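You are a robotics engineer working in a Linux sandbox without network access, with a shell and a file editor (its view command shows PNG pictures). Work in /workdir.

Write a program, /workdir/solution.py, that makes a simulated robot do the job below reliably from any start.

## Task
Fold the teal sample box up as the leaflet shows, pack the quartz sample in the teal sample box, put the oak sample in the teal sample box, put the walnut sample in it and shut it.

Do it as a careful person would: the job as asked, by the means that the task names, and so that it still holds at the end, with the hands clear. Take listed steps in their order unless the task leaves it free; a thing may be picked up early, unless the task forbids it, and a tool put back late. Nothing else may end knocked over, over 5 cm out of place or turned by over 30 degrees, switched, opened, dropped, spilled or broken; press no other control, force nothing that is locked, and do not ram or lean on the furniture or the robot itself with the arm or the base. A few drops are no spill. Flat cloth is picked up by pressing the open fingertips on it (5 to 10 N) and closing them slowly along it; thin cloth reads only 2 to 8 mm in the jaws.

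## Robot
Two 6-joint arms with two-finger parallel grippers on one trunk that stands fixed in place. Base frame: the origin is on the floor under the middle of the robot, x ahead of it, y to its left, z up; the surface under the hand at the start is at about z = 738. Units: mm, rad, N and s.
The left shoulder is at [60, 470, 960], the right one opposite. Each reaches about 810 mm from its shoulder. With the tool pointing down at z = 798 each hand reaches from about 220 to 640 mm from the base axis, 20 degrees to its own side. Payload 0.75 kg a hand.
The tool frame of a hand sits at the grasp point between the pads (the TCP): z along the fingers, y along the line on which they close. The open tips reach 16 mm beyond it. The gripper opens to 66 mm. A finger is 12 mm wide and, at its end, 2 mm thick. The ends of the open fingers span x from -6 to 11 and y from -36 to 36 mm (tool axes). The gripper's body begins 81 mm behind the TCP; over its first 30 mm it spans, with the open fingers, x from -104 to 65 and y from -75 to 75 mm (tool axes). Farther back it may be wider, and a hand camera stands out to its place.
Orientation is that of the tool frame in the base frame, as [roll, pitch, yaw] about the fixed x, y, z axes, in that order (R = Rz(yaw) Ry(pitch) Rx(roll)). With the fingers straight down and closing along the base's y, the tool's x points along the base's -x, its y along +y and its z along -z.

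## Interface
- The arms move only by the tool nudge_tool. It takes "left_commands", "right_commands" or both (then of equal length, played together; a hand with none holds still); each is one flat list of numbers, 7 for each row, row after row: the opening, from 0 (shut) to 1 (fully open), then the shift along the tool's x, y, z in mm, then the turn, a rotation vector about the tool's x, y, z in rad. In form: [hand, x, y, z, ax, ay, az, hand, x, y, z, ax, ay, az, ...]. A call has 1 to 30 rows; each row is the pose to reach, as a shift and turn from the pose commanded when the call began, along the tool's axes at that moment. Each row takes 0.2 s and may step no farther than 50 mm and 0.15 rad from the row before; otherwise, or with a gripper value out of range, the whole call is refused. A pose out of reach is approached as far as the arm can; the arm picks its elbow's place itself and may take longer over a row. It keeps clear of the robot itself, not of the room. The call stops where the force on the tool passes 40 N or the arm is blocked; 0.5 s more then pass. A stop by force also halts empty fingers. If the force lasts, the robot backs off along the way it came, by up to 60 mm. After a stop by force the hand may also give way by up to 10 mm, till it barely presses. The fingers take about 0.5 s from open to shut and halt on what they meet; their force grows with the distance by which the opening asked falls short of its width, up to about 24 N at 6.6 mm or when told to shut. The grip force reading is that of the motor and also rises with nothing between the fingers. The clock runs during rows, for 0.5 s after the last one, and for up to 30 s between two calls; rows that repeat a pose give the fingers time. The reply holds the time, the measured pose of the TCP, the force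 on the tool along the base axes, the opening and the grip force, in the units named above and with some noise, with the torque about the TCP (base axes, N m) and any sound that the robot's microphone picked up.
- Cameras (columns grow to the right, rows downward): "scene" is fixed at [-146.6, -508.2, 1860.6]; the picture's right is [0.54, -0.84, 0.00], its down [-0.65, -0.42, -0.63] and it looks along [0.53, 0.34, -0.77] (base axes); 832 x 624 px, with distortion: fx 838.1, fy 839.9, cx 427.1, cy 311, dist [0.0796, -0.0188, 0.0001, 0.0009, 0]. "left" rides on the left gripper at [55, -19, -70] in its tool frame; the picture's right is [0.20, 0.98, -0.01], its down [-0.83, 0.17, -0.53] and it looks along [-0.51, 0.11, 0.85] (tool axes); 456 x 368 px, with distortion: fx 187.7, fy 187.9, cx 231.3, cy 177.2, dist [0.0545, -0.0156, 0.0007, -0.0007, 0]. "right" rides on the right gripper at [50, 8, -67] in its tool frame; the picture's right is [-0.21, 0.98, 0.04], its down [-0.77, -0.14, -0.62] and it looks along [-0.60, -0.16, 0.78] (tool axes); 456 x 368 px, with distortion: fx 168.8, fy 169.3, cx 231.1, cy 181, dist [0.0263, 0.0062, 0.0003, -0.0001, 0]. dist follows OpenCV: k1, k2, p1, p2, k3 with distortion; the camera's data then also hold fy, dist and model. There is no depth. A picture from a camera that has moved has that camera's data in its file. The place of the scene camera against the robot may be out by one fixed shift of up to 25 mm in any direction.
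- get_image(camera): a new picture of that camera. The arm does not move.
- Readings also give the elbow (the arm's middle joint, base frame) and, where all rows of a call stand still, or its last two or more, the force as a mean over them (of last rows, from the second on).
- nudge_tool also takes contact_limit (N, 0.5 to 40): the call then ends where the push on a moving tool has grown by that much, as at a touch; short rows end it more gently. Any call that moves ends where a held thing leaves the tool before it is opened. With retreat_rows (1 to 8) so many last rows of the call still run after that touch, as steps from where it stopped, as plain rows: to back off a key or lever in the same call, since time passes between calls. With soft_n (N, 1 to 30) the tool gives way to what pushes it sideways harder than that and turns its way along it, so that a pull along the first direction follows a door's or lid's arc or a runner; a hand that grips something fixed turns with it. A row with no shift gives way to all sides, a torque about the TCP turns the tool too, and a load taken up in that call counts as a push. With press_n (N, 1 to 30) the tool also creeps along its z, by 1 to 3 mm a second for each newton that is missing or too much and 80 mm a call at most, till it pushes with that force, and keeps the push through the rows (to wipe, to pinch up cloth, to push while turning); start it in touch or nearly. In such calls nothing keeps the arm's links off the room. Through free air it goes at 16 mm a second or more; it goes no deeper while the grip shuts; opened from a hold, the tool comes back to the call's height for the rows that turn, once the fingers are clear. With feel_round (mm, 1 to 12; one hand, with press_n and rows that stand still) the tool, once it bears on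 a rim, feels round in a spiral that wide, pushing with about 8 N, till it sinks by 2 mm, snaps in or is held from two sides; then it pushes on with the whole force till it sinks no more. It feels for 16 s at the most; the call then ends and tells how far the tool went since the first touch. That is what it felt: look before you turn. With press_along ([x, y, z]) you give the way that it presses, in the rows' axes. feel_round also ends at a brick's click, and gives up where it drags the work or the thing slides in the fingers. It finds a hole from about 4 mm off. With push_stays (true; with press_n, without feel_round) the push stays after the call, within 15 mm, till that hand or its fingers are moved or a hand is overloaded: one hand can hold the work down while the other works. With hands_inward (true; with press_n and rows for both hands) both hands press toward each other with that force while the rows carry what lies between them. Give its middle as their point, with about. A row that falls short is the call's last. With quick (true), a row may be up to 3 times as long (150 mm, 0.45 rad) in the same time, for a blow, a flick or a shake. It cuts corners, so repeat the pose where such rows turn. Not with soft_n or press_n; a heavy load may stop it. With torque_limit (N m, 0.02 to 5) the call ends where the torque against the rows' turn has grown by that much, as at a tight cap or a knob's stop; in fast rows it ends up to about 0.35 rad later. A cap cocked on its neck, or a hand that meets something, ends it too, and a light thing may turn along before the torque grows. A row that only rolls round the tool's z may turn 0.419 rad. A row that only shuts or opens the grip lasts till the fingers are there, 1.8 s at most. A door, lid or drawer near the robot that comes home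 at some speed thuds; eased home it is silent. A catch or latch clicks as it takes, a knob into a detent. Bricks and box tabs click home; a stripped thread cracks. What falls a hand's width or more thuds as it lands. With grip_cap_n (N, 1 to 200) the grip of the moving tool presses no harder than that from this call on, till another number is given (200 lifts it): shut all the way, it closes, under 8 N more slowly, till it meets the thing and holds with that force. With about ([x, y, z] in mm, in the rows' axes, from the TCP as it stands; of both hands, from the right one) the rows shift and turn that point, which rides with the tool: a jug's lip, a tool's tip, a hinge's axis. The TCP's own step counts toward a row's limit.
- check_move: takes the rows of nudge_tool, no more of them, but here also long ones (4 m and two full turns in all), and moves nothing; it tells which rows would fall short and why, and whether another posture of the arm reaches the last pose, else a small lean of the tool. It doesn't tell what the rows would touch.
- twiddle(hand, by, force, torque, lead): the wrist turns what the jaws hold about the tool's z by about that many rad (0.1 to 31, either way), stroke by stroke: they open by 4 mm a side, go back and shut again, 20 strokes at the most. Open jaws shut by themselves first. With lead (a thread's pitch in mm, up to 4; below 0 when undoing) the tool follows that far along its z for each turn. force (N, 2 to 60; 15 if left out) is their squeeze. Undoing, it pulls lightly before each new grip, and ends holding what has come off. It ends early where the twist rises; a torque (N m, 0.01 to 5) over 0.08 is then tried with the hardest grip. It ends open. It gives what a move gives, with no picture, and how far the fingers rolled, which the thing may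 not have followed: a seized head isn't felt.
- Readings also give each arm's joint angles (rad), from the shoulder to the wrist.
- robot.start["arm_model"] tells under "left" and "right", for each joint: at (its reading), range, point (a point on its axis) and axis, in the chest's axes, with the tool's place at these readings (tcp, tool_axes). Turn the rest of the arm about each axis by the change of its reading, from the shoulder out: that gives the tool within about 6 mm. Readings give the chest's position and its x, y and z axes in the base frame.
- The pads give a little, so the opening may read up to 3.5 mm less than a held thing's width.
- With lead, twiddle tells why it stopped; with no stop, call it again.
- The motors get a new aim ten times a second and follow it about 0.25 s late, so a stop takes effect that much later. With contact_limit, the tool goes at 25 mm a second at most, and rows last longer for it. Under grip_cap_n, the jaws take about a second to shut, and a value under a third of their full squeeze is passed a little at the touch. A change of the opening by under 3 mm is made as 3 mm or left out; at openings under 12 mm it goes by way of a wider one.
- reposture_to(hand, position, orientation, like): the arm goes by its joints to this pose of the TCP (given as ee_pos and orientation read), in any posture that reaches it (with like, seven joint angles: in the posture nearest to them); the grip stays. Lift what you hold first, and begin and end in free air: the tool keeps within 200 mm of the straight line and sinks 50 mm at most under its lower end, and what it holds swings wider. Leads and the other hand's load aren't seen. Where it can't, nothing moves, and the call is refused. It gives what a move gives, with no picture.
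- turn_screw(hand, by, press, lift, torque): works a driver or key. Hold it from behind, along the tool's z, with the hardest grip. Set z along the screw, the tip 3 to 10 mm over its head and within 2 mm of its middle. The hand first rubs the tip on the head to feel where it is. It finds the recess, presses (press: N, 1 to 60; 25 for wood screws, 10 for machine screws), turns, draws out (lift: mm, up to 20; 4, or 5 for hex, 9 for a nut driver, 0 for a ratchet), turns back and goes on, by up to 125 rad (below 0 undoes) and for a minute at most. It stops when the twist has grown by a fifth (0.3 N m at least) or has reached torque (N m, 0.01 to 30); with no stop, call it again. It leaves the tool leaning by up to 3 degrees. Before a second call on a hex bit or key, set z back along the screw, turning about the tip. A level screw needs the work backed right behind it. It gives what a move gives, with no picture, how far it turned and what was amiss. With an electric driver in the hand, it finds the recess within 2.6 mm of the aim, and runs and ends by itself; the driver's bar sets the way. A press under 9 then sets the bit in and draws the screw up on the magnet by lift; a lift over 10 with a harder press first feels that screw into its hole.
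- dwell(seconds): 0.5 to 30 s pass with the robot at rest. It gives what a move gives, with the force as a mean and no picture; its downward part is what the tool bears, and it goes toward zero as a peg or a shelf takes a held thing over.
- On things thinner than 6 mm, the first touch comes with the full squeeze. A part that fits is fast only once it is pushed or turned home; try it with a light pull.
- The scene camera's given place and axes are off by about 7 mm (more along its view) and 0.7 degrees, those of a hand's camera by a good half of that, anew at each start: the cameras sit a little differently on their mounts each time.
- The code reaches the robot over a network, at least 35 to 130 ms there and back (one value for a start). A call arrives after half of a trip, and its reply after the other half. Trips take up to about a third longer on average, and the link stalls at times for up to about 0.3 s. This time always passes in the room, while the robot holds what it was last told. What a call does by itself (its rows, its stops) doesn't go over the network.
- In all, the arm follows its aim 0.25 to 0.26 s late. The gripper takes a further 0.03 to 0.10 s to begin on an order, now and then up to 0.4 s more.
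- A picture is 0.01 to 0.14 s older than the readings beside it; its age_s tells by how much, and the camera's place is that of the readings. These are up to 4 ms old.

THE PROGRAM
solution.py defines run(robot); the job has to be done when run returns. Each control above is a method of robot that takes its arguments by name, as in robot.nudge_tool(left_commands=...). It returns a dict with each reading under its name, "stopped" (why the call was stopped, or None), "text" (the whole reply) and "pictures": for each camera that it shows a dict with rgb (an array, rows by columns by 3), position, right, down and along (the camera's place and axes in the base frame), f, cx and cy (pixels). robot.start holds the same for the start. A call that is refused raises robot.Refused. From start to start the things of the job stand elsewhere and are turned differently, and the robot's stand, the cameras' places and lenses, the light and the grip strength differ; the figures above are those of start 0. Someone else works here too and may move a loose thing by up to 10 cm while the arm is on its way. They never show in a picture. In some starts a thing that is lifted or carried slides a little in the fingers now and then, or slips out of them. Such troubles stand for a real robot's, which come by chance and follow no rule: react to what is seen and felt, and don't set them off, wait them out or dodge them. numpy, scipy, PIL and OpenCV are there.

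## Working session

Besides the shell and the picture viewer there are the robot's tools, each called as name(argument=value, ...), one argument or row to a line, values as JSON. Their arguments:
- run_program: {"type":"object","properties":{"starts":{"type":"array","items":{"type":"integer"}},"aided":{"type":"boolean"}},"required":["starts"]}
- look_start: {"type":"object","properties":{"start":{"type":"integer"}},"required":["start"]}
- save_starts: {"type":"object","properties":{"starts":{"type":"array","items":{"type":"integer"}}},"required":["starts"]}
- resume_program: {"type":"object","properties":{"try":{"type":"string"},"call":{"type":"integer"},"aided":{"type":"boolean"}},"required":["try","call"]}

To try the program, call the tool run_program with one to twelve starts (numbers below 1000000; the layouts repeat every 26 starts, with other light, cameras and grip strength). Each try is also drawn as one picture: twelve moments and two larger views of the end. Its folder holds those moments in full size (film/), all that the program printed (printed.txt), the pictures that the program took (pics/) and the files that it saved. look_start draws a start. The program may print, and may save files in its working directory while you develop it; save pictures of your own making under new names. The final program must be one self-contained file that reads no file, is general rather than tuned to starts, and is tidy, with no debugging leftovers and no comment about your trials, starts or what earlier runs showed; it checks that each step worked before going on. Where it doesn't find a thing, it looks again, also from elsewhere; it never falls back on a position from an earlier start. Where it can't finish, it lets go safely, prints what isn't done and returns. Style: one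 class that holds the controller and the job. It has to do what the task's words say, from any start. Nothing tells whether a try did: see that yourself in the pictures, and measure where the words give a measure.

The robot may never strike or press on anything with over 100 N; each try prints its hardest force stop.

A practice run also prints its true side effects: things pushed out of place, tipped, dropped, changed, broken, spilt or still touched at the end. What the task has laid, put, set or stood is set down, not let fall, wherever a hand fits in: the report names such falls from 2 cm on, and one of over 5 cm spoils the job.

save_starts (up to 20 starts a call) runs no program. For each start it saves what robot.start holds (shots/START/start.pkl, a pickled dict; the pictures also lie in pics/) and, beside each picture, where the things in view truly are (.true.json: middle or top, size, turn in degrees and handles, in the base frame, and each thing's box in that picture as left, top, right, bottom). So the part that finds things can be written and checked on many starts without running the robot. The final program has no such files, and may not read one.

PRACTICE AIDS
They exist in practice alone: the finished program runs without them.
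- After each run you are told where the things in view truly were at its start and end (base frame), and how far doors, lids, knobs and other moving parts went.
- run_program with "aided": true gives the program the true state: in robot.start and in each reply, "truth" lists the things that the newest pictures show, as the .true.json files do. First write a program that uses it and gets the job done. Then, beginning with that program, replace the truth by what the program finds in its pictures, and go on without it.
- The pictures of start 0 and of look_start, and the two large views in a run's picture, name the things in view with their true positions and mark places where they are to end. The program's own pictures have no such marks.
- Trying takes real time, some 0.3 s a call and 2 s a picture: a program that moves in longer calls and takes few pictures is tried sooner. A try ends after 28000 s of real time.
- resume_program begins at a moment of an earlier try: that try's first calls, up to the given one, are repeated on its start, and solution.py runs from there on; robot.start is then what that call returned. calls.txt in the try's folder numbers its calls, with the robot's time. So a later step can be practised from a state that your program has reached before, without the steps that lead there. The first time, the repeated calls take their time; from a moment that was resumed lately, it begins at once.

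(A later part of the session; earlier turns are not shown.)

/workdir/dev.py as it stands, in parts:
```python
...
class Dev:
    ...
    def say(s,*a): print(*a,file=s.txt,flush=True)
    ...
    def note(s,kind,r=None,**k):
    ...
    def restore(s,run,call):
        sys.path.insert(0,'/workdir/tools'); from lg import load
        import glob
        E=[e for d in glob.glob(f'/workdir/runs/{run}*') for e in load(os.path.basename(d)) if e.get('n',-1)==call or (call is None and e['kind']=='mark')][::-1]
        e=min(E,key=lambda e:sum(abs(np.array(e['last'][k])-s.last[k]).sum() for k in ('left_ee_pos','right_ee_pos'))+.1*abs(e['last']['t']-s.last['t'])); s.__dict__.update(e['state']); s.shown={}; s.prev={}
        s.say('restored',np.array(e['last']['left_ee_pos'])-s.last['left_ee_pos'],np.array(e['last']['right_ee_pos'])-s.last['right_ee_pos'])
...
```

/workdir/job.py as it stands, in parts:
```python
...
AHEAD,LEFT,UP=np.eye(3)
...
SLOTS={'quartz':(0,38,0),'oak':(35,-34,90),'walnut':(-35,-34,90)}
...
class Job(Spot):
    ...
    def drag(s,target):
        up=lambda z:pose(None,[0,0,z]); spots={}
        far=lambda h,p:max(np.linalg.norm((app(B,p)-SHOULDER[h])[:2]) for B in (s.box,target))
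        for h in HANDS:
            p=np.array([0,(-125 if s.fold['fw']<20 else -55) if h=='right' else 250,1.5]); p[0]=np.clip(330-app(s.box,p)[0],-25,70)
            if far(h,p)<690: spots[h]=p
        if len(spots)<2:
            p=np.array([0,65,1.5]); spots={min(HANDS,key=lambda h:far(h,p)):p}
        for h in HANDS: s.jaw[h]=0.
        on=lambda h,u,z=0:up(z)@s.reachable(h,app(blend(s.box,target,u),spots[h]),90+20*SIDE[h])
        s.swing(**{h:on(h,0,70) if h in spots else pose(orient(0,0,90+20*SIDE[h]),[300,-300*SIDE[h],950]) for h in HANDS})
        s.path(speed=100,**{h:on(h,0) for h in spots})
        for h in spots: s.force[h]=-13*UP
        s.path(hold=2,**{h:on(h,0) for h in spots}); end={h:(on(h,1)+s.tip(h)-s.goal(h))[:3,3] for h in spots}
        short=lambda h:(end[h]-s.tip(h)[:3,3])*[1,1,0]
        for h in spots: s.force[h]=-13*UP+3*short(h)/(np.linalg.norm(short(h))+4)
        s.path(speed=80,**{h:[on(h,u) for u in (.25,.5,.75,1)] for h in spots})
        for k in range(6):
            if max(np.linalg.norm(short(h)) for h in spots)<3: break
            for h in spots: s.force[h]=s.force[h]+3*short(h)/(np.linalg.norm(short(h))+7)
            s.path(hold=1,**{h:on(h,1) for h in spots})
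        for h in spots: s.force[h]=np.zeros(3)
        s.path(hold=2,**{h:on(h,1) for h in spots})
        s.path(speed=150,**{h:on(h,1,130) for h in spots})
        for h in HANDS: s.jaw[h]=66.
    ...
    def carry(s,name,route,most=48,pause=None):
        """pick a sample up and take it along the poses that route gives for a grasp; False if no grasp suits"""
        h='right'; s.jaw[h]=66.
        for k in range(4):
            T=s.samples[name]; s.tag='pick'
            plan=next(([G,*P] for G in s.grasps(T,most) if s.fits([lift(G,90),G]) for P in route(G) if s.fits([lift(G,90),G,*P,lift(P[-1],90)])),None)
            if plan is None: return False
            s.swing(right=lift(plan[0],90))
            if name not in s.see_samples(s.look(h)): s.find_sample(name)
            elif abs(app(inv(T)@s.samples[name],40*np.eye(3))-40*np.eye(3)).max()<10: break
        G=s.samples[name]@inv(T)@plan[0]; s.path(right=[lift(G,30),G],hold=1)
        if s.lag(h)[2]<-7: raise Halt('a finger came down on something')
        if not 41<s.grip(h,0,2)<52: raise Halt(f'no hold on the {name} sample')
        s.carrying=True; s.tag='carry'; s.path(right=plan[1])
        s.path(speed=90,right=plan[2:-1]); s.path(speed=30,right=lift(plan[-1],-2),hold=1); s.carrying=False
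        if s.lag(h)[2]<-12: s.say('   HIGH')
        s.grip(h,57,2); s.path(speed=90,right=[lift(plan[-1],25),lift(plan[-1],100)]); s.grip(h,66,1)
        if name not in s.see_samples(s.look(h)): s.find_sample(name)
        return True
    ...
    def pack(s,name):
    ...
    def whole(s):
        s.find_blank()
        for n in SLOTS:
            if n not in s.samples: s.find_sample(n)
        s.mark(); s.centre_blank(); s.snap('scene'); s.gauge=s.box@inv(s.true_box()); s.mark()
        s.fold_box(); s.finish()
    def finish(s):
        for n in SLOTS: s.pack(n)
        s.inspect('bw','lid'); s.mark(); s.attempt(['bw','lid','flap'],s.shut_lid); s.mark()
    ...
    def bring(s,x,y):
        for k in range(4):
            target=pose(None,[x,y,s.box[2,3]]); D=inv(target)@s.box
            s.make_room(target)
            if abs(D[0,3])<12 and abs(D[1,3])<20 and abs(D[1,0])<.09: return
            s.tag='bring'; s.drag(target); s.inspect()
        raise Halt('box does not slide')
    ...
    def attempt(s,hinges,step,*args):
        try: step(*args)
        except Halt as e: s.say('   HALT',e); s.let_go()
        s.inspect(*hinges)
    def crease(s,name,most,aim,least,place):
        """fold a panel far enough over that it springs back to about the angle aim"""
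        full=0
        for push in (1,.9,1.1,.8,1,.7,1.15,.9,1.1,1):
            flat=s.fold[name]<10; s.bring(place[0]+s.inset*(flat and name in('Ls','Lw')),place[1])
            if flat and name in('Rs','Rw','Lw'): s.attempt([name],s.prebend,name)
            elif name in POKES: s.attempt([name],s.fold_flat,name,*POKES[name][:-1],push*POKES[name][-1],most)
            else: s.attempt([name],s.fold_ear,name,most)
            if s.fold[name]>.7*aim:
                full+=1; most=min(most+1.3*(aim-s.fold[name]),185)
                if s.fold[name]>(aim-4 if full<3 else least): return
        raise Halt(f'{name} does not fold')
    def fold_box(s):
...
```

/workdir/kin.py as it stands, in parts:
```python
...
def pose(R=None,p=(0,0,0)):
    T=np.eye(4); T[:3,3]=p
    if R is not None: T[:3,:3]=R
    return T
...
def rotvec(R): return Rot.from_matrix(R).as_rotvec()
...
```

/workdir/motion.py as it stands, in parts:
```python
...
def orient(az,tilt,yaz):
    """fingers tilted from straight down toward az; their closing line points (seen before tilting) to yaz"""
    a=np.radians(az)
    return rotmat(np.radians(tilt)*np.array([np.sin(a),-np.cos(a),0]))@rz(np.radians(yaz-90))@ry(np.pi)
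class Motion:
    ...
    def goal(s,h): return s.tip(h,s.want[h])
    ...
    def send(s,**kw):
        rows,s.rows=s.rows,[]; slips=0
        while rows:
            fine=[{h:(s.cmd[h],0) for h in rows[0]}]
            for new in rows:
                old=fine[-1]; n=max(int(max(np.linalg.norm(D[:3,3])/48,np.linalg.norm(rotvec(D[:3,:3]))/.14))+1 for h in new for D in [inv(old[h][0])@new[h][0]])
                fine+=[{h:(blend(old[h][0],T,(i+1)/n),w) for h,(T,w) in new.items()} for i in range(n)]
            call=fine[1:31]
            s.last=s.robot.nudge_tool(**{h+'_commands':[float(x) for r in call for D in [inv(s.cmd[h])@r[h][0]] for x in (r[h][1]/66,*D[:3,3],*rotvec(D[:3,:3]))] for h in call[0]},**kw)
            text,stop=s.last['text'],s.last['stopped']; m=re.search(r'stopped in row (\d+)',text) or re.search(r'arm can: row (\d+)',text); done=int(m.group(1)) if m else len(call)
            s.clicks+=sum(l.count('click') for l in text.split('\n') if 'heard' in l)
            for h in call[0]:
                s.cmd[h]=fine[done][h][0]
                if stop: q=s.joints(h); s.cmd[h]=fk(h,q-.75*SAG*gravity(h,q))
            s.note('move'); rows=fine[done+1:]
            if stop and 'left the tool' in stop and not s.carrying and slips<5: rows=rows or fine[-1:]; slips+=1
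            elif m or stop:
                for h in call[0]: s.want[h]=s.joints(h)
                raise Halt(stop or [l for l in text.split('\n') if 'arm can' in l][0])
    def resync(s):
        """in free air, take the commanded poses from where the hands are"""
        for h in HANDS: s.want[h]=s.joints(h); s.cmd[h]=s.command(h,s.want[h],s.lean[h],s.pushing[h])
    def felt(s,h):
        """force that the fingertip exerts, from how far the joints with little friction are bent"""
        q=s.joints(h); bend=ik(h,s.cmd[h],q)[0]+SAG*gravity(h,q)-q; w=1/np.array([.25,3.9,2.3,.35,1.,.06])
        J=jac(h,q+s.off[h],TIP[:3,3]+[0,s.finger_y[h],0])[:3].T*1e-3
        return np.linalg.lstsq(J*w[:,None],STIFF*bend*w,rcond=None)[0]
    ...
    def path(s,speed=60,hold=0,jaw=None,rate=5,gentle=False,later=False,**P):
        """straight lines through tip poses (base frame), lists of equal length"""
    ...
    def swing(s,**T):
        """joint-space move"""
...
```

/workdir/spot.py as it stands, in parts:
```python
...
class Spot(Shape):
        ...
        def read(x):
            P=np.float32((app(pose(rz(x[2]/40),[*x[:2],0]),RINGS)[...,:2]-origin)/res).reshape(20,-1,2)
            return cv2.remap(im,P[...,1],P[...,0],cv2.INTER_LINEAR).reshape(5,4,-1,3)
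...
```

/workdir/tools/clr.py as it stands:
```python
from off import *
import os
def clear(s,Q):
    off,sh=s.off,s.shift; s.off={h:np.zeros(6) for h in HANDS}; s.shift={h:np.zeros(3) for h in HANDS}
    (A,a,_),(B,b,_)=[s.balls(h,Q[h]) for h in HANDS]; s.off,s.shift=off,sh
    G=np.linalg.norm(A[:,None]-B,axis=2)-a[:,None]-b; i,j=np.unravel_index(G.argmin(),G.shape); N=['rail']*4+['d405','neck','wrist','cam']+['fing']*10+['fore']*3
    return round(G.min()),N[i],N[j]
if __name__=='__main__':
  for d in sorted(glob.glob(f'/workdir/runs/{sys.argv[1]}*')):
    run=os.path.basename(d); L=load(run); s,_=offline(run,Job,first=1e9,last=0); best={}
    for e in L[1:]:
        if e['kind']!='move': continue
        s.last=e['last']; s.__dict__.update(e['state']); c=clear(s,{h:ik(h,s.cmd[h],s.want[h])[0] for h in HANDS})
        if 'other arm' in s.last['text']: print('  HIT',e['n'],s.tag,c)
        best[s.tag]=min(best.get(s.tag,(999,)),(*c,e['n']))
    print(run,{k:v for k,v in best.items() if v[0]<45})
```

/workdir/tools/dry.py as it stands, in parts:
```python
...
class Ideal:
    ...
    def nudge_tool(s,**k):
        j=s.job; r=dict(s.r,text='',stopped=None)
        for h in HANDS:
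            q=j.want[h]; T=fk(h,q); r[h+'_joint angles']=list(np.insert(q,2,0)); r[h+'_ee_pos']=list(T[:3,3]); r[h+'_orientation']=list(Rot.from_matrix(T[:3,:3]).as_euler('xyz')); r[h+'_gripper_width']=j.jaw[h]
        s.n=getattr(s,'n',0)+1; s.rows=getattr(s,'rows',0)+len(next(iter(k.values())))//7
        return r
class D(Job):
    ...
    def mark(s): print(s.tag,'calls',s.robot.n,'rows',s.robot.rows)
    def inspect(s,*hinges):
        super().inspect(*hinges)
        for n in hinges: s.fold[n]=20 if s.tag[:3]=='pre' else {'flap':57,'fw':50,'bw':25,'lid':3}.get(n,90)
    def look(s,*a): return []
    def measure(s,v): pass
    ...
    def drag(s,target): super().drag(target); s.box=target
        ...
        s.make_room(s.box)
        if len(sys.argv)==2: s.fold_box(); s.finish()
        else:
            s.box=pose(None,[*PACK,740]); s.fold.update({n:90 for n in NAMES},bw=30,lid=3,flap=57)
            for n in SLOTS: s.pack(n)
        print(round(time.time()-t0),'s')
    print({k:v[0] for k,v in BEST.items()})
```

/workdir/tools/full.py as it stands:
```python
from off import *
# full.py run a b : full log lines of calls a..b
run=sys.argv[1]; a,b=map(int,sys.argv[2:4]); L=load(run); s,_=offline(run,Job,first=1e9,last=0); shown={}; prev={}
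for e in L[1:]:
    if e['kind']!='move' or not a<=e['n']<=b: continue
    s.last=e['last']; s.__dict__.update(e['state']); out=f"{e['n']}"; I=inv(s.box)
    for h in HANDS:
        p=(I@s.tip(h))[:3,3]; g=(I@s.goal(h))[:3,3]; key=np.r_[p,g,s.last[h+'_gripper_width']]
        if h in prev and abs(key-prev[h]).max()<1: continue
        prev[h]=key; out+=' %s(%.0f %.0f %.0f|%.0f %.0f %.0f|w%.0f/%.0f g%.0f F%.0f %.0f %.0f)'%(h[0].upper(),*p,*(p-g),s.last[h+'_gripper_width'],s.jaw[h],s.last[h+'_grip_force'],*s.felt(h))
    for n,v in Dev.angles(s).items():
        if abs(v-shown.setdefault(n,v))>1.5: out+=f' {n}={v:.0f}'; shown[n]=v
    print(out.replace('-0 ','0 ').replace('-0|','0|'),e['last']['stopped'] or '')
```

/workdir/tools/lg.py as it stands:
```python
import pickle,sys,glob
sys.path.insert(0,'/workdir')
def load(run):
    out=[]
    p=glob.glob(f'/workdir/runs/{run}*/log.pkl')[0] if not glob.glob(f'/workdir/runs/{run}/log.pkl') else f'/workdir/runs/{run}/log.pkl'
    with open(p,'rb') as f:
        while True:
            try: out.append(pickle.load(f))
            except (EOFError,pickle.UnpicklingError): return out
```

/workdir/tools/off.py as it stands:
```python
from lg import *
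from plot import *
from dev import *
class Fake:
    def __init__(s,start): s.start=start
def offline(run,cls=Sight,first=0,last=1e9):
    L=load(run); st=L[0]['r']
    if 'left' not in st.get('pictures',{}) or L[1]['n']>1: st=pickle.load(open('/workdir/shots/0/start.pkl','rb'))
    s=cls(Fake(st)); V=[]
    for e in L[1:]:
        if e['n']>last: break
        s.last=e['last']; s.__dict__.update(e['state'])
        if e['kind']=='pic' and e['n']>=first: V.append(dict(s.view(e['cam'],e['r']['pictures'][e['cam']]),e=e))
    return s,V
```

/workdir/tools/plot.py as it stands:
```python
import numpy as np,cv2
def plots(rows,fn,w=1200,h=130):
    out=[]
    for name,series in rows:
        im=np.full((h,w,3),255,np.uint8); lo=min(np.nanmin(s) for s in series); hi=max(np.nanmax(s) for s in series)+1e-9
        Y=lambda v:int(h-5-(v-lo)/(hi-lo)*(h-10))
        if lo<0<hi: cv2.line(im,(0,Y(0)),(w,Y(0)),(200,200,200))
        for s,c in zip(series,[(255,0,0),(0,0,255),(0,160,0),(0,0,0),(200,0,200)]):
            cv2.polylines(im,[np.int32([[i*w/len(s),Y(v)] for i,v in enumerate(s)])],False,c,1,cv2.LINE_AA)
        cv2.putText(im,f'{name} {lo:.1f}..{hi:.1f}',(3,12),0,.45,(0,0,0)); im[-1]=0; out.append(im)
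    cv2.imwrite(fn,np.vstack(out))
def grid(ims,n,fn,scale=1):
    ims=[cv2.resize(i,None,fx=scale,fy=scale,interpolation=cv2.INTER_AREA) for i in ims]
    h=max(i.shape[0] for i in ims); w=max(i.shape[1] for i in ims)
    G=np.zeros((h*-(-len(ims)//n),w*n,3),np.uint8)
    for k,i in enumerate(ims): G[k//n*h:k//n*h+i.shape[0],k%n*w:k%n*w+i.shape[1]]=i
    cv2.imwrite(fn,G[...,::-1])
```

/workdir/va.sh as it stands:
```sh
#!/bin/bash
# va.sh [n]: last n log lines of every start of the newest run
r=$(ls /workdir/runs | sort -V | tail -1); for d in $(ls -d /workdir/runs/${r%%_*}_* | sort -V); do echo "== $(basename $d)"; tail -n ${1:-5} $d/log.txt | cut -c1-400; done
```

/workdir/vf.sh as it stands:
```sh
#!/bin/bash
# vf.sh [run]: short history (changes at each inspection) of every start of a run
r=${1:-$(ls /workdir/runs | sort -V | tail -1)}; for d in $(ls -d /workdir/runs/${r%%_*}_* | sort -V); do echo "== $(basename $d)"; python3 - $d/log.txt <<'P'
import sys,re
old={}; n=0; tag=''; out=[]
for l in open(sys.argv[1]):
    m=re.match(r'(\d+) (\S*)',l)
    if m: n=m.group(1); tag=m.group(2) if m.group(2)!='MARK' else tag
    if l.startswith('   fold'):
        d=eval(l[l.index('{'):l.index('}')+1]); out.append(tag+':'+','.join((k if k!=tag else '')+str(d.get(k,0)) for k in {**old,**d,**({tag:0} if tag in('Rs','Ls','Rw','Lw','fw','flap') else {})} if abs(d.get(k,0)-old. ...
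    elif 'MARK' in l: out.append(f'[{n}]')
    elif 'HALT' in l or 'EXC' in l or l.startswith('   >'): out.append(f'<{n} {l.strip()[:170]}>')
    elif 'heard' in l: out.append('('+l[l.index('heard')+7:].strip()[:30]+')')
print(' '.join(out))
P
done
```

```bash
cd /workdir/tools && python3 full.py 081_start13 13 40;  echo; python3 full.py 081_start18 13 40; echo; python3 full.py 081_start13 349 410
```

```text
14 L(49 345 140|-1 -1 -1|w66/66 g0 F3 0 0) R(-79 -260 95|0 0 2|w66/66 g0 F1 1 -2) 
16 R(-79 -257 10|1 2 6|w65/66 g0 F10 5 -27) 
17 R(-77 -249 10|3 10 6|w0/0 g26 F0 -3 -15) 
18 R(-77 -256 10|3 4 6|w25/25 g0 F3 1 -19) 
19 L(50 345 149|0 -1 3|w66/66 g0 F0 0 4) 
20 R(-80 -257 140|0 2 0|w25/25 g0 F-1 -1 8) 
21 L(50 345 149|0 0 0|w66/66 g0 F-1 1 7) R(-188 -315 240|2 -1 0|w66/66 g0 F-5 -2 -1) 
24 L(-11 190 163|9 15 -7|w66/66 g0 F-1 0 -1) R(-33 -141 182|-13 -26 12|w66/66 g0 F2 3 -2) 
25 L(-20 176 168|0 1 -2|w66/66 g0 F-1 0 -3) R(-17 -117 169|3 -2 -1|w66/66 g0 F-1 0 3) 
28 L(-150 232 198|0 2 -2|w66/66 g0 F-3 2 8) R(-147 -171 199|3 -1 -1|w66/66 g0 F-5 -3 4) 
32 L(-27 250 70|-2 0 -2|w0/0 g25 F5 -2 -3) R(-24 -126 70|1 -1 -1|w0/0 g26 F1 1 -4) 
33 L(-26 252 2|-1 2 1|w0/0 g25 F4 -2 -13) R(-24 -127 4|1 -2 2|w0/0 g26 F4 4 -14) 
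34 
35 L(-56 254 2|3 3 1|w0/0 g25 F-4 -2 -12) R(-138 -119 3|10 -5 2|w0/0 g26 F-5 1 -20) 
36 R(-140 -119 3|7 -5 2|w0/0 g26 F-6 2 -18) 
37 L(-57 254 2|1 3 1|w0/0 g25 F-5 -3 -10) R(-142 -118 4|5 -5 2|w0/0 g26 F-7 3 -17) 
38 
39 R(-144 -118 3|4 -5 2|w0/0 g26 F-9 3 -14) 
40 

14 L(26 329 160|1 -1 0|w66/66 g0 F-1 1 1) R(-128 -263 94|2 0 1|w66/66 g0 F0 1 -0) 
15 R(-129 -264 94|0 0 1|w66/66 g0 F0 0 2) 
17 R(-130 -265 1|-1 -2 -3|w66/66 g0 F0 1 -7) 
18 R(-130 -264 1|-1 -1 -3|w47/0 g33 F0 0 -5) 
19 R(-131 -264 31|-1 -1 -3|w47/0 g33 F-3 -6 12) 
20 R(-153 -515 32|0 -1 -2|w47/0 g33 F-1 -1 4) 
21 R(-156 -516 1|-3 -2 -1|w47/0 g33 F2 1 -10) 
22 R(-157 -516 0|-4 -2 -1|w56/57 g0 F3 2 -12) 
23 R(-154 -516 103|-1 -2 -1|w57/57 g0 F-3 -1 18) 
24 R(-153 -516 104|0 -1 0|w66/66 g0 F0 1 10) 
26 R(51 -365 93|0 0 0|w66/66 g0 F-3 -2 3) 
28 R(47 -367 4|-2 1 0|w66/66 g0 F3 3 -10) 
29 R(47 -367 0|-3 0 -3|w0/0 g26 F1 1 -6) 
30 R(47 -368 0|-3 0 -4|w25/25 g0 F0 0 -4) 
31 L(27 329 164|1 -1 -1|w66/66 g0 F-1 1 7) 
32 R(49 -366 140|-1 1 0|w25/25 g0 F-2 -2 10) 
33 L(27 329 164|0 0 0|w66/66 g0 F0 1 7) R(-71 -571 240|-1 1 0|w66/66 g0 F0 -1 -0) 
36 R(71 -439 93|2 -2 0|w66/66 g0 F5 4 -9) 
38 R(67 -440 2|-1 -3 -2|w66/66 g0 F-2 0 -2) 
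39 R(67 -440 1|-2 -3 -2|w47/0 g33 F-1 0 -2) 
40 R(70 -438 33|0 -1 0|w47/0 g33 F0 0 9) 

350 L(90 25 82|-2 0 -6|w50/50 g0 F3 -2 -2) R(133 -109 88|2 -1 -1|w0/0 g26 F8 6 -11) 
351 L(90 26 23|-2 1 -5|w50/50 g0 F4 -4 -9) R(132 -108 27|2 0 -2|w0/0 g26 F6 4 -16) 
352 L(91 26 23|-1 1 -5|w2/0 g33 F1 -1 -4) 
353 
354 R(75 -57 27|3 0 -1|w0/0 g26 F6 6 -13) Rfe=171 
355 R(62 -119 28|4 -1 0|w0/0 g26 F2 2 -8) Rfe=90 
356 
357 L(91 26 23|-1 1 -5|w50/50 g0 F1 -1 -7) 
358 L(92 27 93|1 2 -5|w50/50 g0 F-6 6 4) R(62 -119 99|4 -1 1|w0/0 g26 F-2 -1 4) 
359 L(-20 174 167|0 -1 -3|w66/66 g0 F-4 4 3) R(-17 -115 171|3 0 1|w66/66 g0 F-2 -2 6) 
362 L(-149 231 197|1 1 -3|w66/66 g0 F-4 3 11) R(-147 -169 199|3 1 -1|w66/66 g0 F-5 -6 1) 
366 L(-92 26 83|0 1 -5|w50/50 g0 F0 -2 -3) R(-130 -103 87|2 0 -1|w0/0 g25 F0 1 -1) 
367 L(-92 25 24|0 0 -4|w50/50 g0 F0 -1 -11) R(-130 -102 28|2 1 0|w0/0 g25 F1 2 -16) 
368 L(-92 24 24|-1 -1 -4|w2/0 g33 F0 0 -10) Ls=90 
369 L(-94 27 19|-2 2 -9|w2/0 g33 F-2 3 -10) Ls=98 
370 L(-80 44 15|12 19 -13|w2/0 g33 F-5 -4 -11) R(-63 -111 34|12 -57 6|w0/0 g0 F0 0 -3) Lfe=13 Ls=116 fw=-5 wt=3 stopped in row 16 (right hand): the force on the tool passed its limit at 40 N (the readings are from after the stop); the commanded pose is now the measured one
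371 L(-78 42 15|14 17 -13|w25/25 g0 F-7 0 1) R(-63 -111 33|0 0 -1|w25/25 g0 F-1 -2 6) Ls=99 Lfe=2 wt=1 fw=0 
372 L(-73 37 143|18 12 3|w25/25 g0 F-9 3 5) 
373 R(-62 -113 142|1 -1 2|w25/25 g0 F-3 -3 14) Lfe=-2 Ls=91 
374 L(-19 175 171|1 0 1|w66/66 g0 F-2 2 2) R(-21 -113 167|-1 2 -3|w66/66 g0 F-3 -5 6) 
377 L(-149 229 201|1 -1 1|w66/66 g0 F0 0 -4) R(-150 -170 199|0 0 -1|w66/66 g0 F-3 -3 7) 
381 L(-25 249 71|0 -1 -1|w0/0 g26 F4 -2 -5) R(-28 -126 67|-3 -1 -5|w0/0 g25 F0 -1 5) 
382 L(-25 250 2|0 0 0|w0/0 g26 F3 -1 -18) R(-26 -124 4|-1 1 2|w0/0 g24 F8 8 -25) 
383 
384 L(-2 218 1|1 5 0|w0/0 g26 F7 -8 -24) R(-66 -155 3|1 2 2|w0/0 g24 F-3 -4 -12) 
385 
386 
387 
388 
389 L(-2 217 1|1 4 0|w0/0 g26 F8 -14 -27) 
390 R(-67 -156 3|0 1 2|w0/0 g24 F-3 -2 -14) 
391 L(-1 215 1|2 2 0|w0/0 g26 F3 -3 -9) 
392 L(-4 213 129|-1 0 -2|w0/0 g27 F-2 1 12) R(-65 -155 129|2 1 -3|w0/0 g24 F-1 -1 4) 
393 L(-19 174 170|1 -1 0|w66/66 g0 F-2 2 2) R(-21 -115 167|-1 0 -3|w66/66 g0 F1 0 3) 
396 L(-148 229 201|2 -1 1|w66/66 g0 F-3 2 6) R(-150 -169 199|0 1 -1|w66/66 g0 F-3 -3 5) 
400 L(-90 25 86|1 0 -2|w50/50 g0 F4 -7 -7) R(-118 -123 84|-1 3 -4|w0/0 g26 F1 -1 -1) 
401 L(-88 24 28|3 -1 0|w50/50 g0 F0 -2 -11) R(-117 -126 25|0 0 -3|w0/0 g26 F2 2 -14) 
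402 L(-89 24 28|2 -1 0|w2/0 g33 F1 -3 -14) 
403 L(-90 26 23|2 1 -5|w2/0 g33 F0 -2 -17) Ls=99 
404 L(-88 36 18|4 11 -10|w7/0 g33 F-1 -4 -15) R(-45 -82 30|30 -28 2|w0/0 g25 F-2 13 -4) Lfe=29 Ls=114 fw=-13 wt=2 iw=2 
405 L(-90 34 17|2 9 -11|w4/0 g33 F-2 -1 -8) R(-61 -114 26|-3 4 -2|w0/0 g26 F0 -2 1) Lfe=22 fw=-8 
406 
407 L(-89 34 17|3 9 -11|w50/50 g0 F-4 3 -0) R(-58 -117 26|0 1 -2|w0/0 g26 F0 -1 1) Lfe=9 Ls=96 fw=0 wt=1 
408 L(-92 37 13|-3 3 -4|w62/62 g0 F0 0 -3) R(-58 -117 26|0 1 -2|w25/25 g0 F0 -1 2) Lfe=11 
409 L(-84 32 139|5 -1 -1|w62/62 g0 F1 -4 -8) 
410 R(-57 -118 136|1 0 -4|w25/25 g0 F-4 -4 14) Lfe=5 Ls=91 
```

```bash
cd /workdir && cat > tools/t1.py <<'E'
from off import *
for run,a,b in (('081_start13',1,24),('081_start18',1,37)):
    L=load(run); old={}
    for e in L[1:]:
        if not a<=e['n']<=b or 'r' not in e: continue
        for t in e['r'].get('truth',[]):
            if t['name'].endswith(' sample') and (t['name'] not in old or np.linalg.norm(np.array(t['centre'])-old[t['name']])>2):
                old[t['name']]=np.array(t['centre']); print(run,e['n'],e['kind'],t['name'],t['centre'],t.get('yaw'),{k:v[:2,3].round() for k,v in e['state'].get('samples',{}).items() if k in t['name']})
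for run in ('081_start6','081_start18','081_start13','081_start52'):
    L=load(run); out={}
    for e in L[1:]:
        if e['kind']=='move':
            for h in HANDS:
                F=np.linalg.norm(e['last'][h+'_ft_force']); k=(e['state']['tag'],h[0]); out[k]=max(out.get(k,0),F)
    print(run,{f'{k[0]}{k[1]}':round(v) for k,v in out.items() if v>27})
E
cd tools; python3 t1.py
cat > ../solution.py <<'E'
import sys; sys.path.insert(0,'/workdir')
from dev import *
@guarded
def run(s):
    s.box=pose(None,[419,0,740.])
    A={h:pose(orient(0,0,90),[300,-200*SIDE[h],1000]) for h in HANDS}; B={h:pose(orient(0,20,60),[450,-150*SIDE[h],850]) for h in HANDS}
    s.swing(**A); s.swing(**B); s.swing(**A); s.swing(**B)
    for k in range(2):
        for h in HANDS:
            if k: s.last=s.robot.nudge_tool(**{h+'_commands':[1,5,-8,-10,.03,.02,-.05]}); s.note('move')
            q=ik(h,s.cmd[h],s.want[h])[0]
            s.last=s.robot.reposture_to(hand=h,position=list(s.cmd[h][:3,3]),orientation=list(Rot.from_matrix(s.cmd[h][:3,:3]).as_euler('xyz')),like=list(np.insert(q,2,0))); s.prev={}; s.note('move'); s.say(s.last['t'])
        s.swing(**A); s.swing(**B)
E
```

```text
081_start13 1 move quartz sample [489.0, -251.0, 750.0] -15.0 {}
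081_start13 1 move oak sample [608.0, -325.0, 750.0] -158.0 {}
081_start13 1 move walnut sample [516.0, -404.0, 750.0] -69.0 {}
081_start13 16 move quartz sample [541.0, -242.0, 750.0] -14.0 {'quartz': array([ 494., -251.])}
081_start13 17 move quartz sample [538.0, -259.0, 750.0] -4.0 {'quartz': array([ 494., -251.])}
081_start13 18 move quartz sample [541.0, -254.0, 750.0] -8.0 {'quartz': array([ 494., -251.])}
081_start18 1 move quartz sample [294.0, -35.0, 742.0] -51.0 {}
081_start18 1 move oak sample [416.0, -1.0, 742.0] -76.0 {}
081_start18 1 move walnut sample [487.0, -112.0, 742.0] -1.0 {}
081_start18 19 move quartz sample [292.0, -36.0, 773.0] -51.0 {'quartz': array([298., -33.])}
081_start18 20 move quartz sample [306.0, -287.0, 774.0] -51.0 {'quartz': array([298., -33.])}
081_start18 21 move quartz sample [304.0, -288.0, 742.0] -51.0 {'quartz': array([298., -33.])}
081_start18 28 move walnut sample [514.0, -178.0, 742.0] -3.0 {'walnut': array([ 490., -111.])}
081_start6 {'Lsl': 28, 'Lsr': 34, 'Rsl': 30, 'fwl': 28, 'fwr': 36}
081_start18 {'Lsl': 29, 'Lsr': 37, 'Rsr': 30, 'fwl': 29, 'fwr': 33, 'preRwl': 27}
081_start13 {'Lsl': 31, 'Lsr': 37, 'bringl': 35, 'bringr': 28, 'preRsl': 28, 'Rsl': 30, 'Rsr': 31}
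081_start52 {'Lsl': 30, 'Lsr': 32, 'fwr': 34}
```

run_program(
  starts=[18],
  aided=true,
)

```text
start 18: the program ran to its end; ended at 27 s after 14 calls; force stops 0; side effects: none; picture: runs/082_start18/film.png
truly, at the start (base frame, mm): teal sample box middle [385.0, 243.0, 734.0], turned 8.0 degrees; quartz sample middle [294.0, -35.0, 742.0], turned -51.0 degrees; teal sample box inside top [385.0, 245.0, 735.0], turned 8.0 degrees; oak sample middle [416.0, -1.0, 742.0], turned -76.0 degrees; walnut sample middle [487.0, -112.0, 742.0], turned -1.0 degrees; teal sample box inner wall middle [410.0, 65.0, 734.0], turned to 0.0 degrees (shut 90.0, open 0.0); teal sample box wall top middle [406.0, 93.0, 734.0], turned to -0.0 degrees (shut 90.0, open 0.0); teal sample box left front ear middle [287.0, 106.0, 734.0], turned to -0.0 degrees (shut 90.0, open 0.0); teal sample box front wall middle [402.0, 122.0, 734.0], turned to -0.0 degrees (shut 90.0, open 0.0); teal sample box left side middle [269.0, 227.0, 734.0], turned to 0.0 degrees (shut 90.0, open 0.0); teal sample box back wall middle [368.0, 364.0, 734.0], turned to -0.0 degrees (shut 90.0, open 0.0); teal sample box right side middle [501.0, 259.0, 734.0], turned to 0.0 degrees (shut 90.0, open 0.0); teal sample box left back ear middle [253.0, 348.0, 734.0], turned to 0.0 degrees (shut 90.0, open 0.0); teal sample box right front ear middle [518.0, 138.0, 734.0], turned to -0.0 degrees (shut 90.0, open 0.0); teal sample box right back ear middle [484.0, 380.0, 734.0], turned to 0.0 degrees (shut 90.0, open 0.0); teal sample box lid middle [352.0, 480.0, 734.0], turned to 0.0 degrees (shut 90.0, open 0.0)
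truly, at the end (base frame, mm): teal sample box middle [385.0, 243.0, 734.0], turned 8.0 degrees; quartz sample middle [294.0, -35.0, 742.0], turned -51.0 degrees; teal sample box inside top [385.0, 245.0, 735.0], turned 8.0 degrees; oak sample middle [416.0, -1.0, 742.0], turned -76.0 degrees; walnut sample middle [487.0, -112.0, 742.0], turned -1.0 degrees; teal sample box front wall middle [402.0, 122.0, 734.0], turned to -0.0 degrees (shut 90.0, open 0.0); teal sample box wall top middle [406.0, 93.0, 734.0], turned to -0.0 degrees (shut 90.0, open 0.0); teal sample box right front ear middle [518.0, 138.0, 734.0], turned to -0.0 degrees (shut 90.0, open 0.0); teal sample box inner wall middle [410.0, 65.0, 734.0], turned to 0.0 degrees (shut 90.0, open 0.0); teal sample box right side middle [501.0, 259.0, 734.0], turned to 0.0 degrees (shut 90.0, open 0.0); teal sample box left front ear middle [287.0, 106.0, 734.0], turned to -0.0 degrees (shut 90.0, open 0.0); teal sample box left side middle [269.0, 227.0, 734.0], turned to 0.0 degrees (shut 90.0, open 0.0); teal sample box back wall middle [368.0, 364.0, 734.0], turned to -0.0 degrees (shut 90.0, open 0.0); teal sample box right back ear middle [484.0, 380.0, 734.0], turned to 0.0 degrees (shut 90.0, open 0.0); teal sample box left back ear middle [253.0, 348.0, 734.0], turned to 0.0 degrees (shut 90.0, open 0.0); leaflet middle [734.0, 276.0, 865.0], turned -88.0 degrees
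truly, parts that move: teal sample box inner wall turns from 90 (shut) to 0 (open) degrees: 0 at the start, 0 to 0 on the way, 0 at the end; teal sample box wall top turns from 90 (shut) to 0 (open) degrees: -0 at the start, -0 to -0 on the way, -0 at the end; teal sample box left front ear turns from 90 (shut) to 0 (open) degrees: -0 at the start, -0 to -0 on the way, -0 at the end; teal sample box front wall turns from 90 (shut) to 0 (open) degrees: -0 at the start, -0 to -0 on the way, -0 at the end; teal sample box left side turns from 90 (shut) to 0 (open) degrees: 0 at the start, 0 to 0 on the way, 0 at the end; teal sample box back wall turns from 90 (shut) to 0 (open) degrees: -0 at the start, -0 to -0 on the way, -0 at the end; teal sample box right side turns from 90 (shut) to 0 (open) degrees: 0 at the start, 0 to 0 on the way, 0 at the end; teal sample box left back ear turns from 90 (shut) to 0 (open) degrees: 0 at the start, 0 to 0 on the way, 0 at the end
```

```bash
cd /workdir && ./va.sh 40
```

```text
== 082_start18
1  L(-119 199 260.7|0 -1 1|w66 F2 -2 -9) R(-119 -199 259.6|0 1 0|w66 F0 -1 -0) bx=-34 by=243 bz=-6 byaw=8
2  L(30 149 110.2|-1 -1 0|w66 F7 -4 -8) R(32 -147 110.7|1 3 1|w66 F1 0 -3)
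3  L(-120 199 259.7|-1 -1 0|w66 F-4 5 3) R(-119 -200 258.8|0 0 -1|w66 F-3 -2 1)
4  L(32 150 110.2|1 0 0|w66 F9 -7 -8) R(30 -151 110.4|-1 -1 0|w66 F6 4 -5)
5  L(32 150 110.0|1 0 0|w66 F7 -5 -7) R(30 -151 110.4|-1 -1 0|w66 F5 4 -5)
11.7
6  L(32 150 110.0|1 0 0|w66 F7 -5 -7) R(31 -150 109.4|0 0 -1|w66 F5 4 -5)
12.5
7  L(-119 199 260.2|0 -1 0|w66 F-2 2 -3) R(-118 -201 259.5|1 -1 -1|w66 F-5 -4 3)
8  L(33 149 109.4|2 -1 -1|w66 F2 -1 -1) R(30 -149 109.3|-1 1 -1|w66 F7 5 -4)
9  L(22 147 106.7|-9 -3 -3|w66 F16 -11 12)
10  L(31 150 109.3|0 0 -1|w66 F6 -4 -4) R(31 -149 109.3|0 1 -1|w66 F7 5 -4)
19.5
11  R(23 -155 106.3|-8 -5 -4|w66 F34 27 -18)
12  L(31 150 109.4|0 0 -1|w66 F5 -4 -5) R(30 -150 109.0|-1 0 -1|w66 F8 6 -5)
21.1
13  L(-119 200 259.8|0 0 0|w66 F-2 2 0) R(-119 -200 260.1|0 0 0|w66 F-3 -3 1)
14  L(31 149 109.9|0 -1 0|w66 F2 -1 -1) R(33 -150 110.5|2 0 0|w66 F5 4 -4)
```

```bash
cd /workdir
cat > tools/t1.py <<'E'
from off import *
for run in ('081_start6','081_start18','081_start13','081_start52'):
    L=load(run); s,_=offline(run,Job,first=1e9,last=0); out={h:[] for h in HANDS}
    for e in L[1:]:
        if e['kind']!='move': continue
        s.last=e['last']; s.__dict__.update(e['state'])
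        if abs((inv(s.box)@s.goal('right'))[:3,3]-[-150,-170,200]).max()<1:
            for h in HANDS: out[h].append('%d:%.0f,%.0f,%.0f/%.0f'%(e['n'],*s.lag(h),1000*np.linalg.norm(rotvec(s.goal(h)[:3,:3].T@s.tip(h)[:3,:3]))))
    for h in HANDS: print(run[4:],h[0],' '.join(out[h][::3]).replace('-0','0'))
L=load('081_start18')
for e in L[1:]:
    if e['kind']=='move' and (439<=e['n']<=450 or 674<=e['n']): print(e['n'],e['last']['left_ft_force'],e['last']['right_ft_force'])
L=load('081_start6')
for e in L[1:]:
    if e['kind']=='move' and (427<=e['n']): print(e['n'],e['last']['left_ft_force'],e['last']['right_ft_force'],e['last']['left_joint angles'])
E
cd tools; python3 t1.py
```

```text
start6 l 52:0,1,0/2 174:-1,1,0/2 242:-1,1,0/3 290:0,0,0/5 375:-1,1,0/4 423:-1,1,0/6
start6 r 52:0,-1,2/4 174:0,0,-1/2 242:-1,0,-1/2 290:0,0,-1/4 375:0,0,0/5 423:0,0,0/8
start18 l 62:1,2,1/4 182:-1,0,-1/9 250:-2,0,0/9 298:-2,1,-1/8 387:-1,0,-2/12 435:-1,1,-1/7 492:-1,1,-2/8 545:-2,0,-2/7 599:-2,0,-1/4 651:-1,1,-2/8
start18 r 62:-2,0,1/10 182:-1,-1,0/8 250:0,0,1/9 298:-1,0,0/8 387:-1,-1,1/9 435:-1,-1,1/5 492:1,-2,1/9 545:0,-1,0/10 599:0,-1,1/11 651:0,-1,1/8
start13 l 28:1,-1,2/6 130:0,0,2/10 179:0,0,2/8 243:1,0,3/8 294:-1,0,3/6 362:-1,-1,3/11 414:-1,1,0/10 467:0,1,0/6
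start13 r 28:-3,0,1/8 130:-3,0,0/5 179:-2,0,0/6 243:-3,-1,0/6 294:-2,-1,0/12 362:-3,-1,1/8 414:1,-1,-2/4 467:1,1,0/3
start52 l 32:0,1,0/4 138:0,-1,0/4 201:0,-2,-1/3 266:0,-1,0/3 324:0,-1,1/6 372:0,-1,0/4 462:-1,-1,1/6 508:0,0,0/5 562:-1,0,-2/4 615:-1,0,-1/2 667:-2,0,-1/2 719:-2,-1,-1/2 776:-1,1,0/3
start52 r 32:0,0,1/6 138:0,1,1/5 201:1,0,2/7 266:1,0,1/6 324:0,0,0/6 372:0,0,-1/3 462:-1,1,0/4 508:0,0,1/3 562:0,0,1/7 615:1,1,2/4 667:1,2,1/7 719:0,1,0/5 776:0,1,2/7
439 [-5.5, 3.0, 1.6] [-6.9, -7.7, 1.2]
440 [-1.5, 0.6, 6.9] [-4.1, -3.8, 9.4]
441 [1.6, -0.4, 12.7] [4.4, 4.1, 14.1]
442 [-3.5, 9.7, 15.7] [5.4, 8.9, 8.8]
443 [1.4, 6.6, 13.9] [2.2, 8.0, 9.6]
444 [3.0, 8.5, 15.1] [-0.1, 7.3, 9.2]
445 [1.0, 8.9, 13.1] [0.1, 5.7, 7.4]
446 [5.0, 6.3, 14.6] [-4.0, 0.0, 8.1]
447 [6.0, 6.7, 15.3] [-4.1, -0.6, 10.3]
448 [8.6, 3.7, 14.7] [-0.8, 2.8, 9.3]
449 [-0.8, 0.9, 6.5] [0.7, -0.7, -1.1]
450 [0.3, -1.4, -4.2] [2.0, -0.1, -4.2]
674 [-5.6, 5.0, 1.8] [-5.4, -5.0, 1.0]
675 [3.4, -2.1, 0.9] [-2.5, -2.2, -0.5]
427 [-5.5, 4.2, 1.3] [-8.4, -8.5, 0.4] [0.569, 0.407, 0.0, 1.836, 0.002, 0.885, 0.18]
428 [-0.3, 0.3, 3.5] [-1.3, -0.8, 5.1] [0.567, 0.569, 0.0, 1.854, 0.003, 0.714, 0.175]
429 [2.9, -2.0, 11.0] [5.8, 6.6, 11.3] [0.567, 0.565, 0.0, 1.861, 0.003, 0.705, 0.175]
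430 [4.5, -5.2, 2.5] [-5.9, -5.8, 2.7] [0.737, 0.691, 0.0, 1.602, 0.009, 0.834, 0.346]
```

```bash
cd /workdir && python3 - <<'E'
import re
m=open('motion.py').read()
old=m[m.index("    def resync(s):"):m.index("    def felt(s,h):")]
m=m.replace(old,'''    def resync(s):
        """in free air, make the robot's commanded poses the ones that are on record here"""
        for h,T in s.cmd.items():
            try: s.last=s.robot.reposture_to(hand=h,position=T[:3,3].tolist(),orientation=Rot.from_matrix(T[:3,:3]).as_euler('xyz').tolist(),like=np.insert(s.want[h],2,0).tolist())
            except s.robot.Refused as e: s.say('   > refused',str(e)[:100])
            s.note('move')
''')
open('motion.py','w').write(m)
j=open('job.py').read()
j=j.replace("""        s.path(speed=100,**{h:on(h,0) for h in spots})
        for h in spots: s.force[h]=-13*UP""","""        s.path(speed=120,later=True,**{h:on(h,0,12) for h in spots}); s.path(speed=30,**{h:on(h,0) for h in spots})
        for h in spots: s.force[h]=-13*UP""")
j=j.replace("s.tag='bring'; s.drag(target); s.inspect()","s.tag='bring'; s.attempt([],s.drag,target)")
j=j.replace("        for k in range(4):\n            target=pose(None,[x,y,s.box[2,3]])","        for k in range(6):\n            target=pose(None,[x,y,s.box[2,3]])")
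j=j.replace("""        full=0
""","""        full=0; bent=False
""")
j=j.replace("""            flat=s.fold[name]<10; s.bring(place[0]+s.inset*(flat and name in('Ls','Lw')),place[1])
            if flat and name in('Rs','Rw','Lw'): s.attempt([name],s.prebend,name)
""","""            flat=s.fold[name]<10; s.bring(place[0]+max(0,s.inset-(0 if flat and name in('Ls','Lw') else 66 if name[0]=='L' or name=='fw' else 105)),place[1])
            bent=s.fold[name]<4 and name in('Rs','Rw','Lw') and not bent
            if bent: s.attempt([name],s.prebend,name)
""")
j=j.replace("""        s.mark()
        for n in ('Rw','Lw')""","""        s.mark()
    def fold_lid(s):
        for n in ('Rw','Lw')""")
j=j.replace("s.fold_box(); s.finish()","s.fold_box(); s.fold_lid(); s.finish()")
j=j.replace("        for n in SLOTS: s.pack(n)\n","        for n in SLOTS: s.pack(n); s.mark()\n")
open('job.py','w').write(j)
d=open('tools/dry.py').read()
d=d.replace("s.fold_box(); s.finish()","s.fold_box(); s.fold_lid(); s.finish()").replace("    def look(s,*a)","    def resync(s): pass\n    def look(s,*a)")
open('tools/dry.py','w').write(d)
E
cat > solution.py <<'E'
import sys; sys.path.insert(0,'/workdir')
from dev import *
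@guarded
def run(s):
    s.restore('081',None); s.quiet=2; s.cheat=('fw','wt','iw','bw','lid')
    s.resync(); s.fold_lid(); s.finish()
E
cd tools && timeout 500 python3 dry.py 0 | tail -4
```

```text
shut calls 378 rows 3118
shut calls 398 rows 3237
5 s
{'': 186, 'Ls': 18, 'preRs': 101, 'Rs': 20, 'Rfe': 29, 'Lfe': 15, 'fw': 38, 'roll': 16, 'Rbe': 28, 'Lbe': 17, 'bring': 137, 'preRw': 199, 'Rw': 16, 'preLw': 210, 'Lw': 14, 'flap': 29, 'lift': 21, 'bw': 68, 'pick': 334, 'carry': 159, 'shut': 52}
```

resume_program(
  try="081_start18",
  call=438,
  aided=true,
)

```text
start 18: the program ran to its end; ended at 1590 s after 498 calls; force stops 8, the hardest at 46 N; side effects: none; picture: runs/083_start18/film.png
truly, at the start (base frame, mm): teal sample box middle [385.0, 243.0, 734.0], turned 8.0 degrees; quartz sample middle [294.0, -35.0, 742.0], turned -51.0 degrees; teal sample box inside top [385.0, 245.0, 735.0], turned 8.0 degrees; oak sample middle [416.0, -1.0, 742.0], turned -76.0 degrees; walnut sample middle [487.0, -112.0, 742.0], turned -1.0 degrees; teal sample box inner wall middle [410.0, 65.0, 734.0], turned to 0.0 degrees (shut 90.0, open 0.0); teal sample box wall top middle [406.0, 93.0, 734.0], turned to -0.0 degrees (shut 90.0, open 0.0); teal sample box left front ear middle [287.0, 106.0, 734.0], turned to -0.0 degrees (shut 90.0, open 0.0); teal sample box front wall middle [402.0, 122.0, 734.0], turned to -0.0 degrees (shut 90.0, open 0.0); teal sample box left side middle [269.0, 227.0, 734.0], turned to 0.0 degrees (shut 90.0, open 0.0); teal sample box back wall middle [368.0, 364.0, 734.0], turned to -0.0 degrees (shut 90.0, open 0.0); teal sample box right side middle [501.0, 259.0, 734.0], turned to 0.0 degrees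 (shut 90.0, open 0.0); teal sample box left back ear middle [253.0, 348.0, 734.0], turned to 0.0 degrees (shut 90.0, open 0.0); teal sample box right front ear middle [518.0, 138.0, 734.0], turned to -0.0 degrees (shut 90.0, open 0.0); teal sample box right back ear middle [484.0, 380.0, 734.0], turned to 0.0 degrees (shut 90.0, open 0.0); teal sample box lid middle [352.0, 480.0, 734.0], turned to 0.0 degrees (shut 90.0, open 0.0)
truly, at the end (base frame, mm): teal sample box inside top [410.0, -97.0, 735.0], turned 1.0 degrees; teal sample box wall top middle [412.0, -193.0, 784.0], turned to 93.3 degrees (shut 90.0, open 0.0); teal sample box front wall middle [412.0, -196.0, 759.0], turned to 89.5 degrees (shut 90.0, open 0.0); teal sample box lid flap middle [412.0, -184.0, 761.0], turned to 86.6 degrees (shut 90.0, open 0.0); teal sample box inner wall middle [412.0, -189.0, 759.0], turned to 85.9 degrees (shut 90.0, open 0.0); teal sample box left side middle [320.0, -101.0, 759.0], turned to 91.4 degrees (shut 90.0, open 0.0); teal sample box left lid wing middle [323.0, -97.0, 763.0], turned to 89.9 degrees (shut 90.0, open 0.0); teal sample box lid middle [410.0, -92.0, 784.0], turned to 93.1 degrees (shut 90.0, open 0.0); teal sample box right side middle [502.0, -97.0, 759.0], turned to 90.7 degrees (shut 90.0, open 0.0); teal sample box back wall middle [409.0, -1.0, 759.0], turned to 87.6 degrees (shut 90.0, open 0.0)
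truly, parts that move: teal sample box inner wall turns from 90 (shut) to 0 (open) degrees: 0 at the start, -0.3 to 112.4 on the way, 85.9 at the end; teal sample box wall top turns from 90 (shut) to 0 (open) degrees: -0 at the start, -0 to 98.5 on the way, 93.3 at the end; teal sample box left front ear turns from 90 (shut) to 0 (open) degrees: -0 at the start, -70.8 to 170 on the way, 89.6 at the end; teal sample box front wall turns from 90 (shut) to 0 (open) degrees: -0 at the start, -0 to 90.7 on the way, 89.5 at the end; teal sample box left side turns from 90 (shut) to 0 (open) degrees: 0 at the start, 0 to 158.7 on the way, 91.4 at the end; teal sample box back wall turns from 90 (shut) to 0 (open) degrees: -0 at the start, -6 to 90.5 on the way, 87.6 at the end; teal sample box right side turns from 90 (shut) to 0 (open) degrees: 0 at the start, 0 to 156.5 on the way, 90.7 at the end; teal sample box left back ear turns from 90 (shut) to 0 (open) degrees: 0 at the start, -70.7 to 169.8 on the way, 89.7 at the end
```

```bash
cd /workdir && ./vf.sh
```

```text
== 083_start18
bring:Ls90,Lfe90,fw90,Lbe92,wt94,iw85,Rs90,Rfe90,Rbe88 preRw:Rw4 <467 > err X+2> bring: <503 > True 45.3> Rw:97 preLw:Lw5 <539 > err Lw-3 X+2> <555 > False 94.2> Lw:46 <556 > err X+2> Lw:94 [593] <598 HALT stopped in row 9 (left hand): the force on the tool passed its limit at 40 N (the readings are from after the stop); the commanded pose is now the measured one> flap:0 <615 HALT stopped in row 9 (left hand): the force on the tool passed its limit at 40 N (the readings are from after the stop); the commanded pose is now the measured one> flap:0 <616 > err X+2> <632 HALT stopped in row 9 (left hand): the force on the tool passed its limit at 42 N (the readings are from after the stop); the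 commanded pose is now the measured one> flap:0 <633 > err X+2> <649 HALT stopped in row 9 (left hand): the force on the tool passed its limit at 44 N (the readings are from after the stop); the commanded pose is now the measured one> flap:0 <666 HALT stopped in row 9 (left hand): the force on the tool passed its limit at 46 N (the readings are from after the stop); the commanded pose is now the measured one> flap:0 <683 HALT stopped in row 9 (left hand): the force on the tool passed its limit at 44 N (the readings are from after the stop); the commanded pose is now the measured one> flap:0 <684 > err X+2> bring: <719 HALT stopped in row 10 (left hand): the force on the tool passed its limit at 40 N (the readings are from after the stop); the commanded pose is now the measured one> flap:0 <736 HALT stopped in row 9 (left hand): the force on the tool passed its limit at 40 N (the readings are from after the stop); the commanded pose is now the measured one> flap:0 <757 > True 51.8> flap:57 [775] lift:Lw90,bw16 <786 > err bw+14 lid-17> bw:30 <806 > err bw-4 lid+5 X+2> [816] bw:30 <817 > err X+2> [837] carry: <837 > err Y+2 A+3 u+37> [861] carry: <861 > err X+2 u+74> [885] carry: <885 > err bw-4 lid+5 X+2 u+136> [892] [911] shut:bw88,flap87,lid93 <929 > err flap-20 lid+4 X+2> [936]
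```

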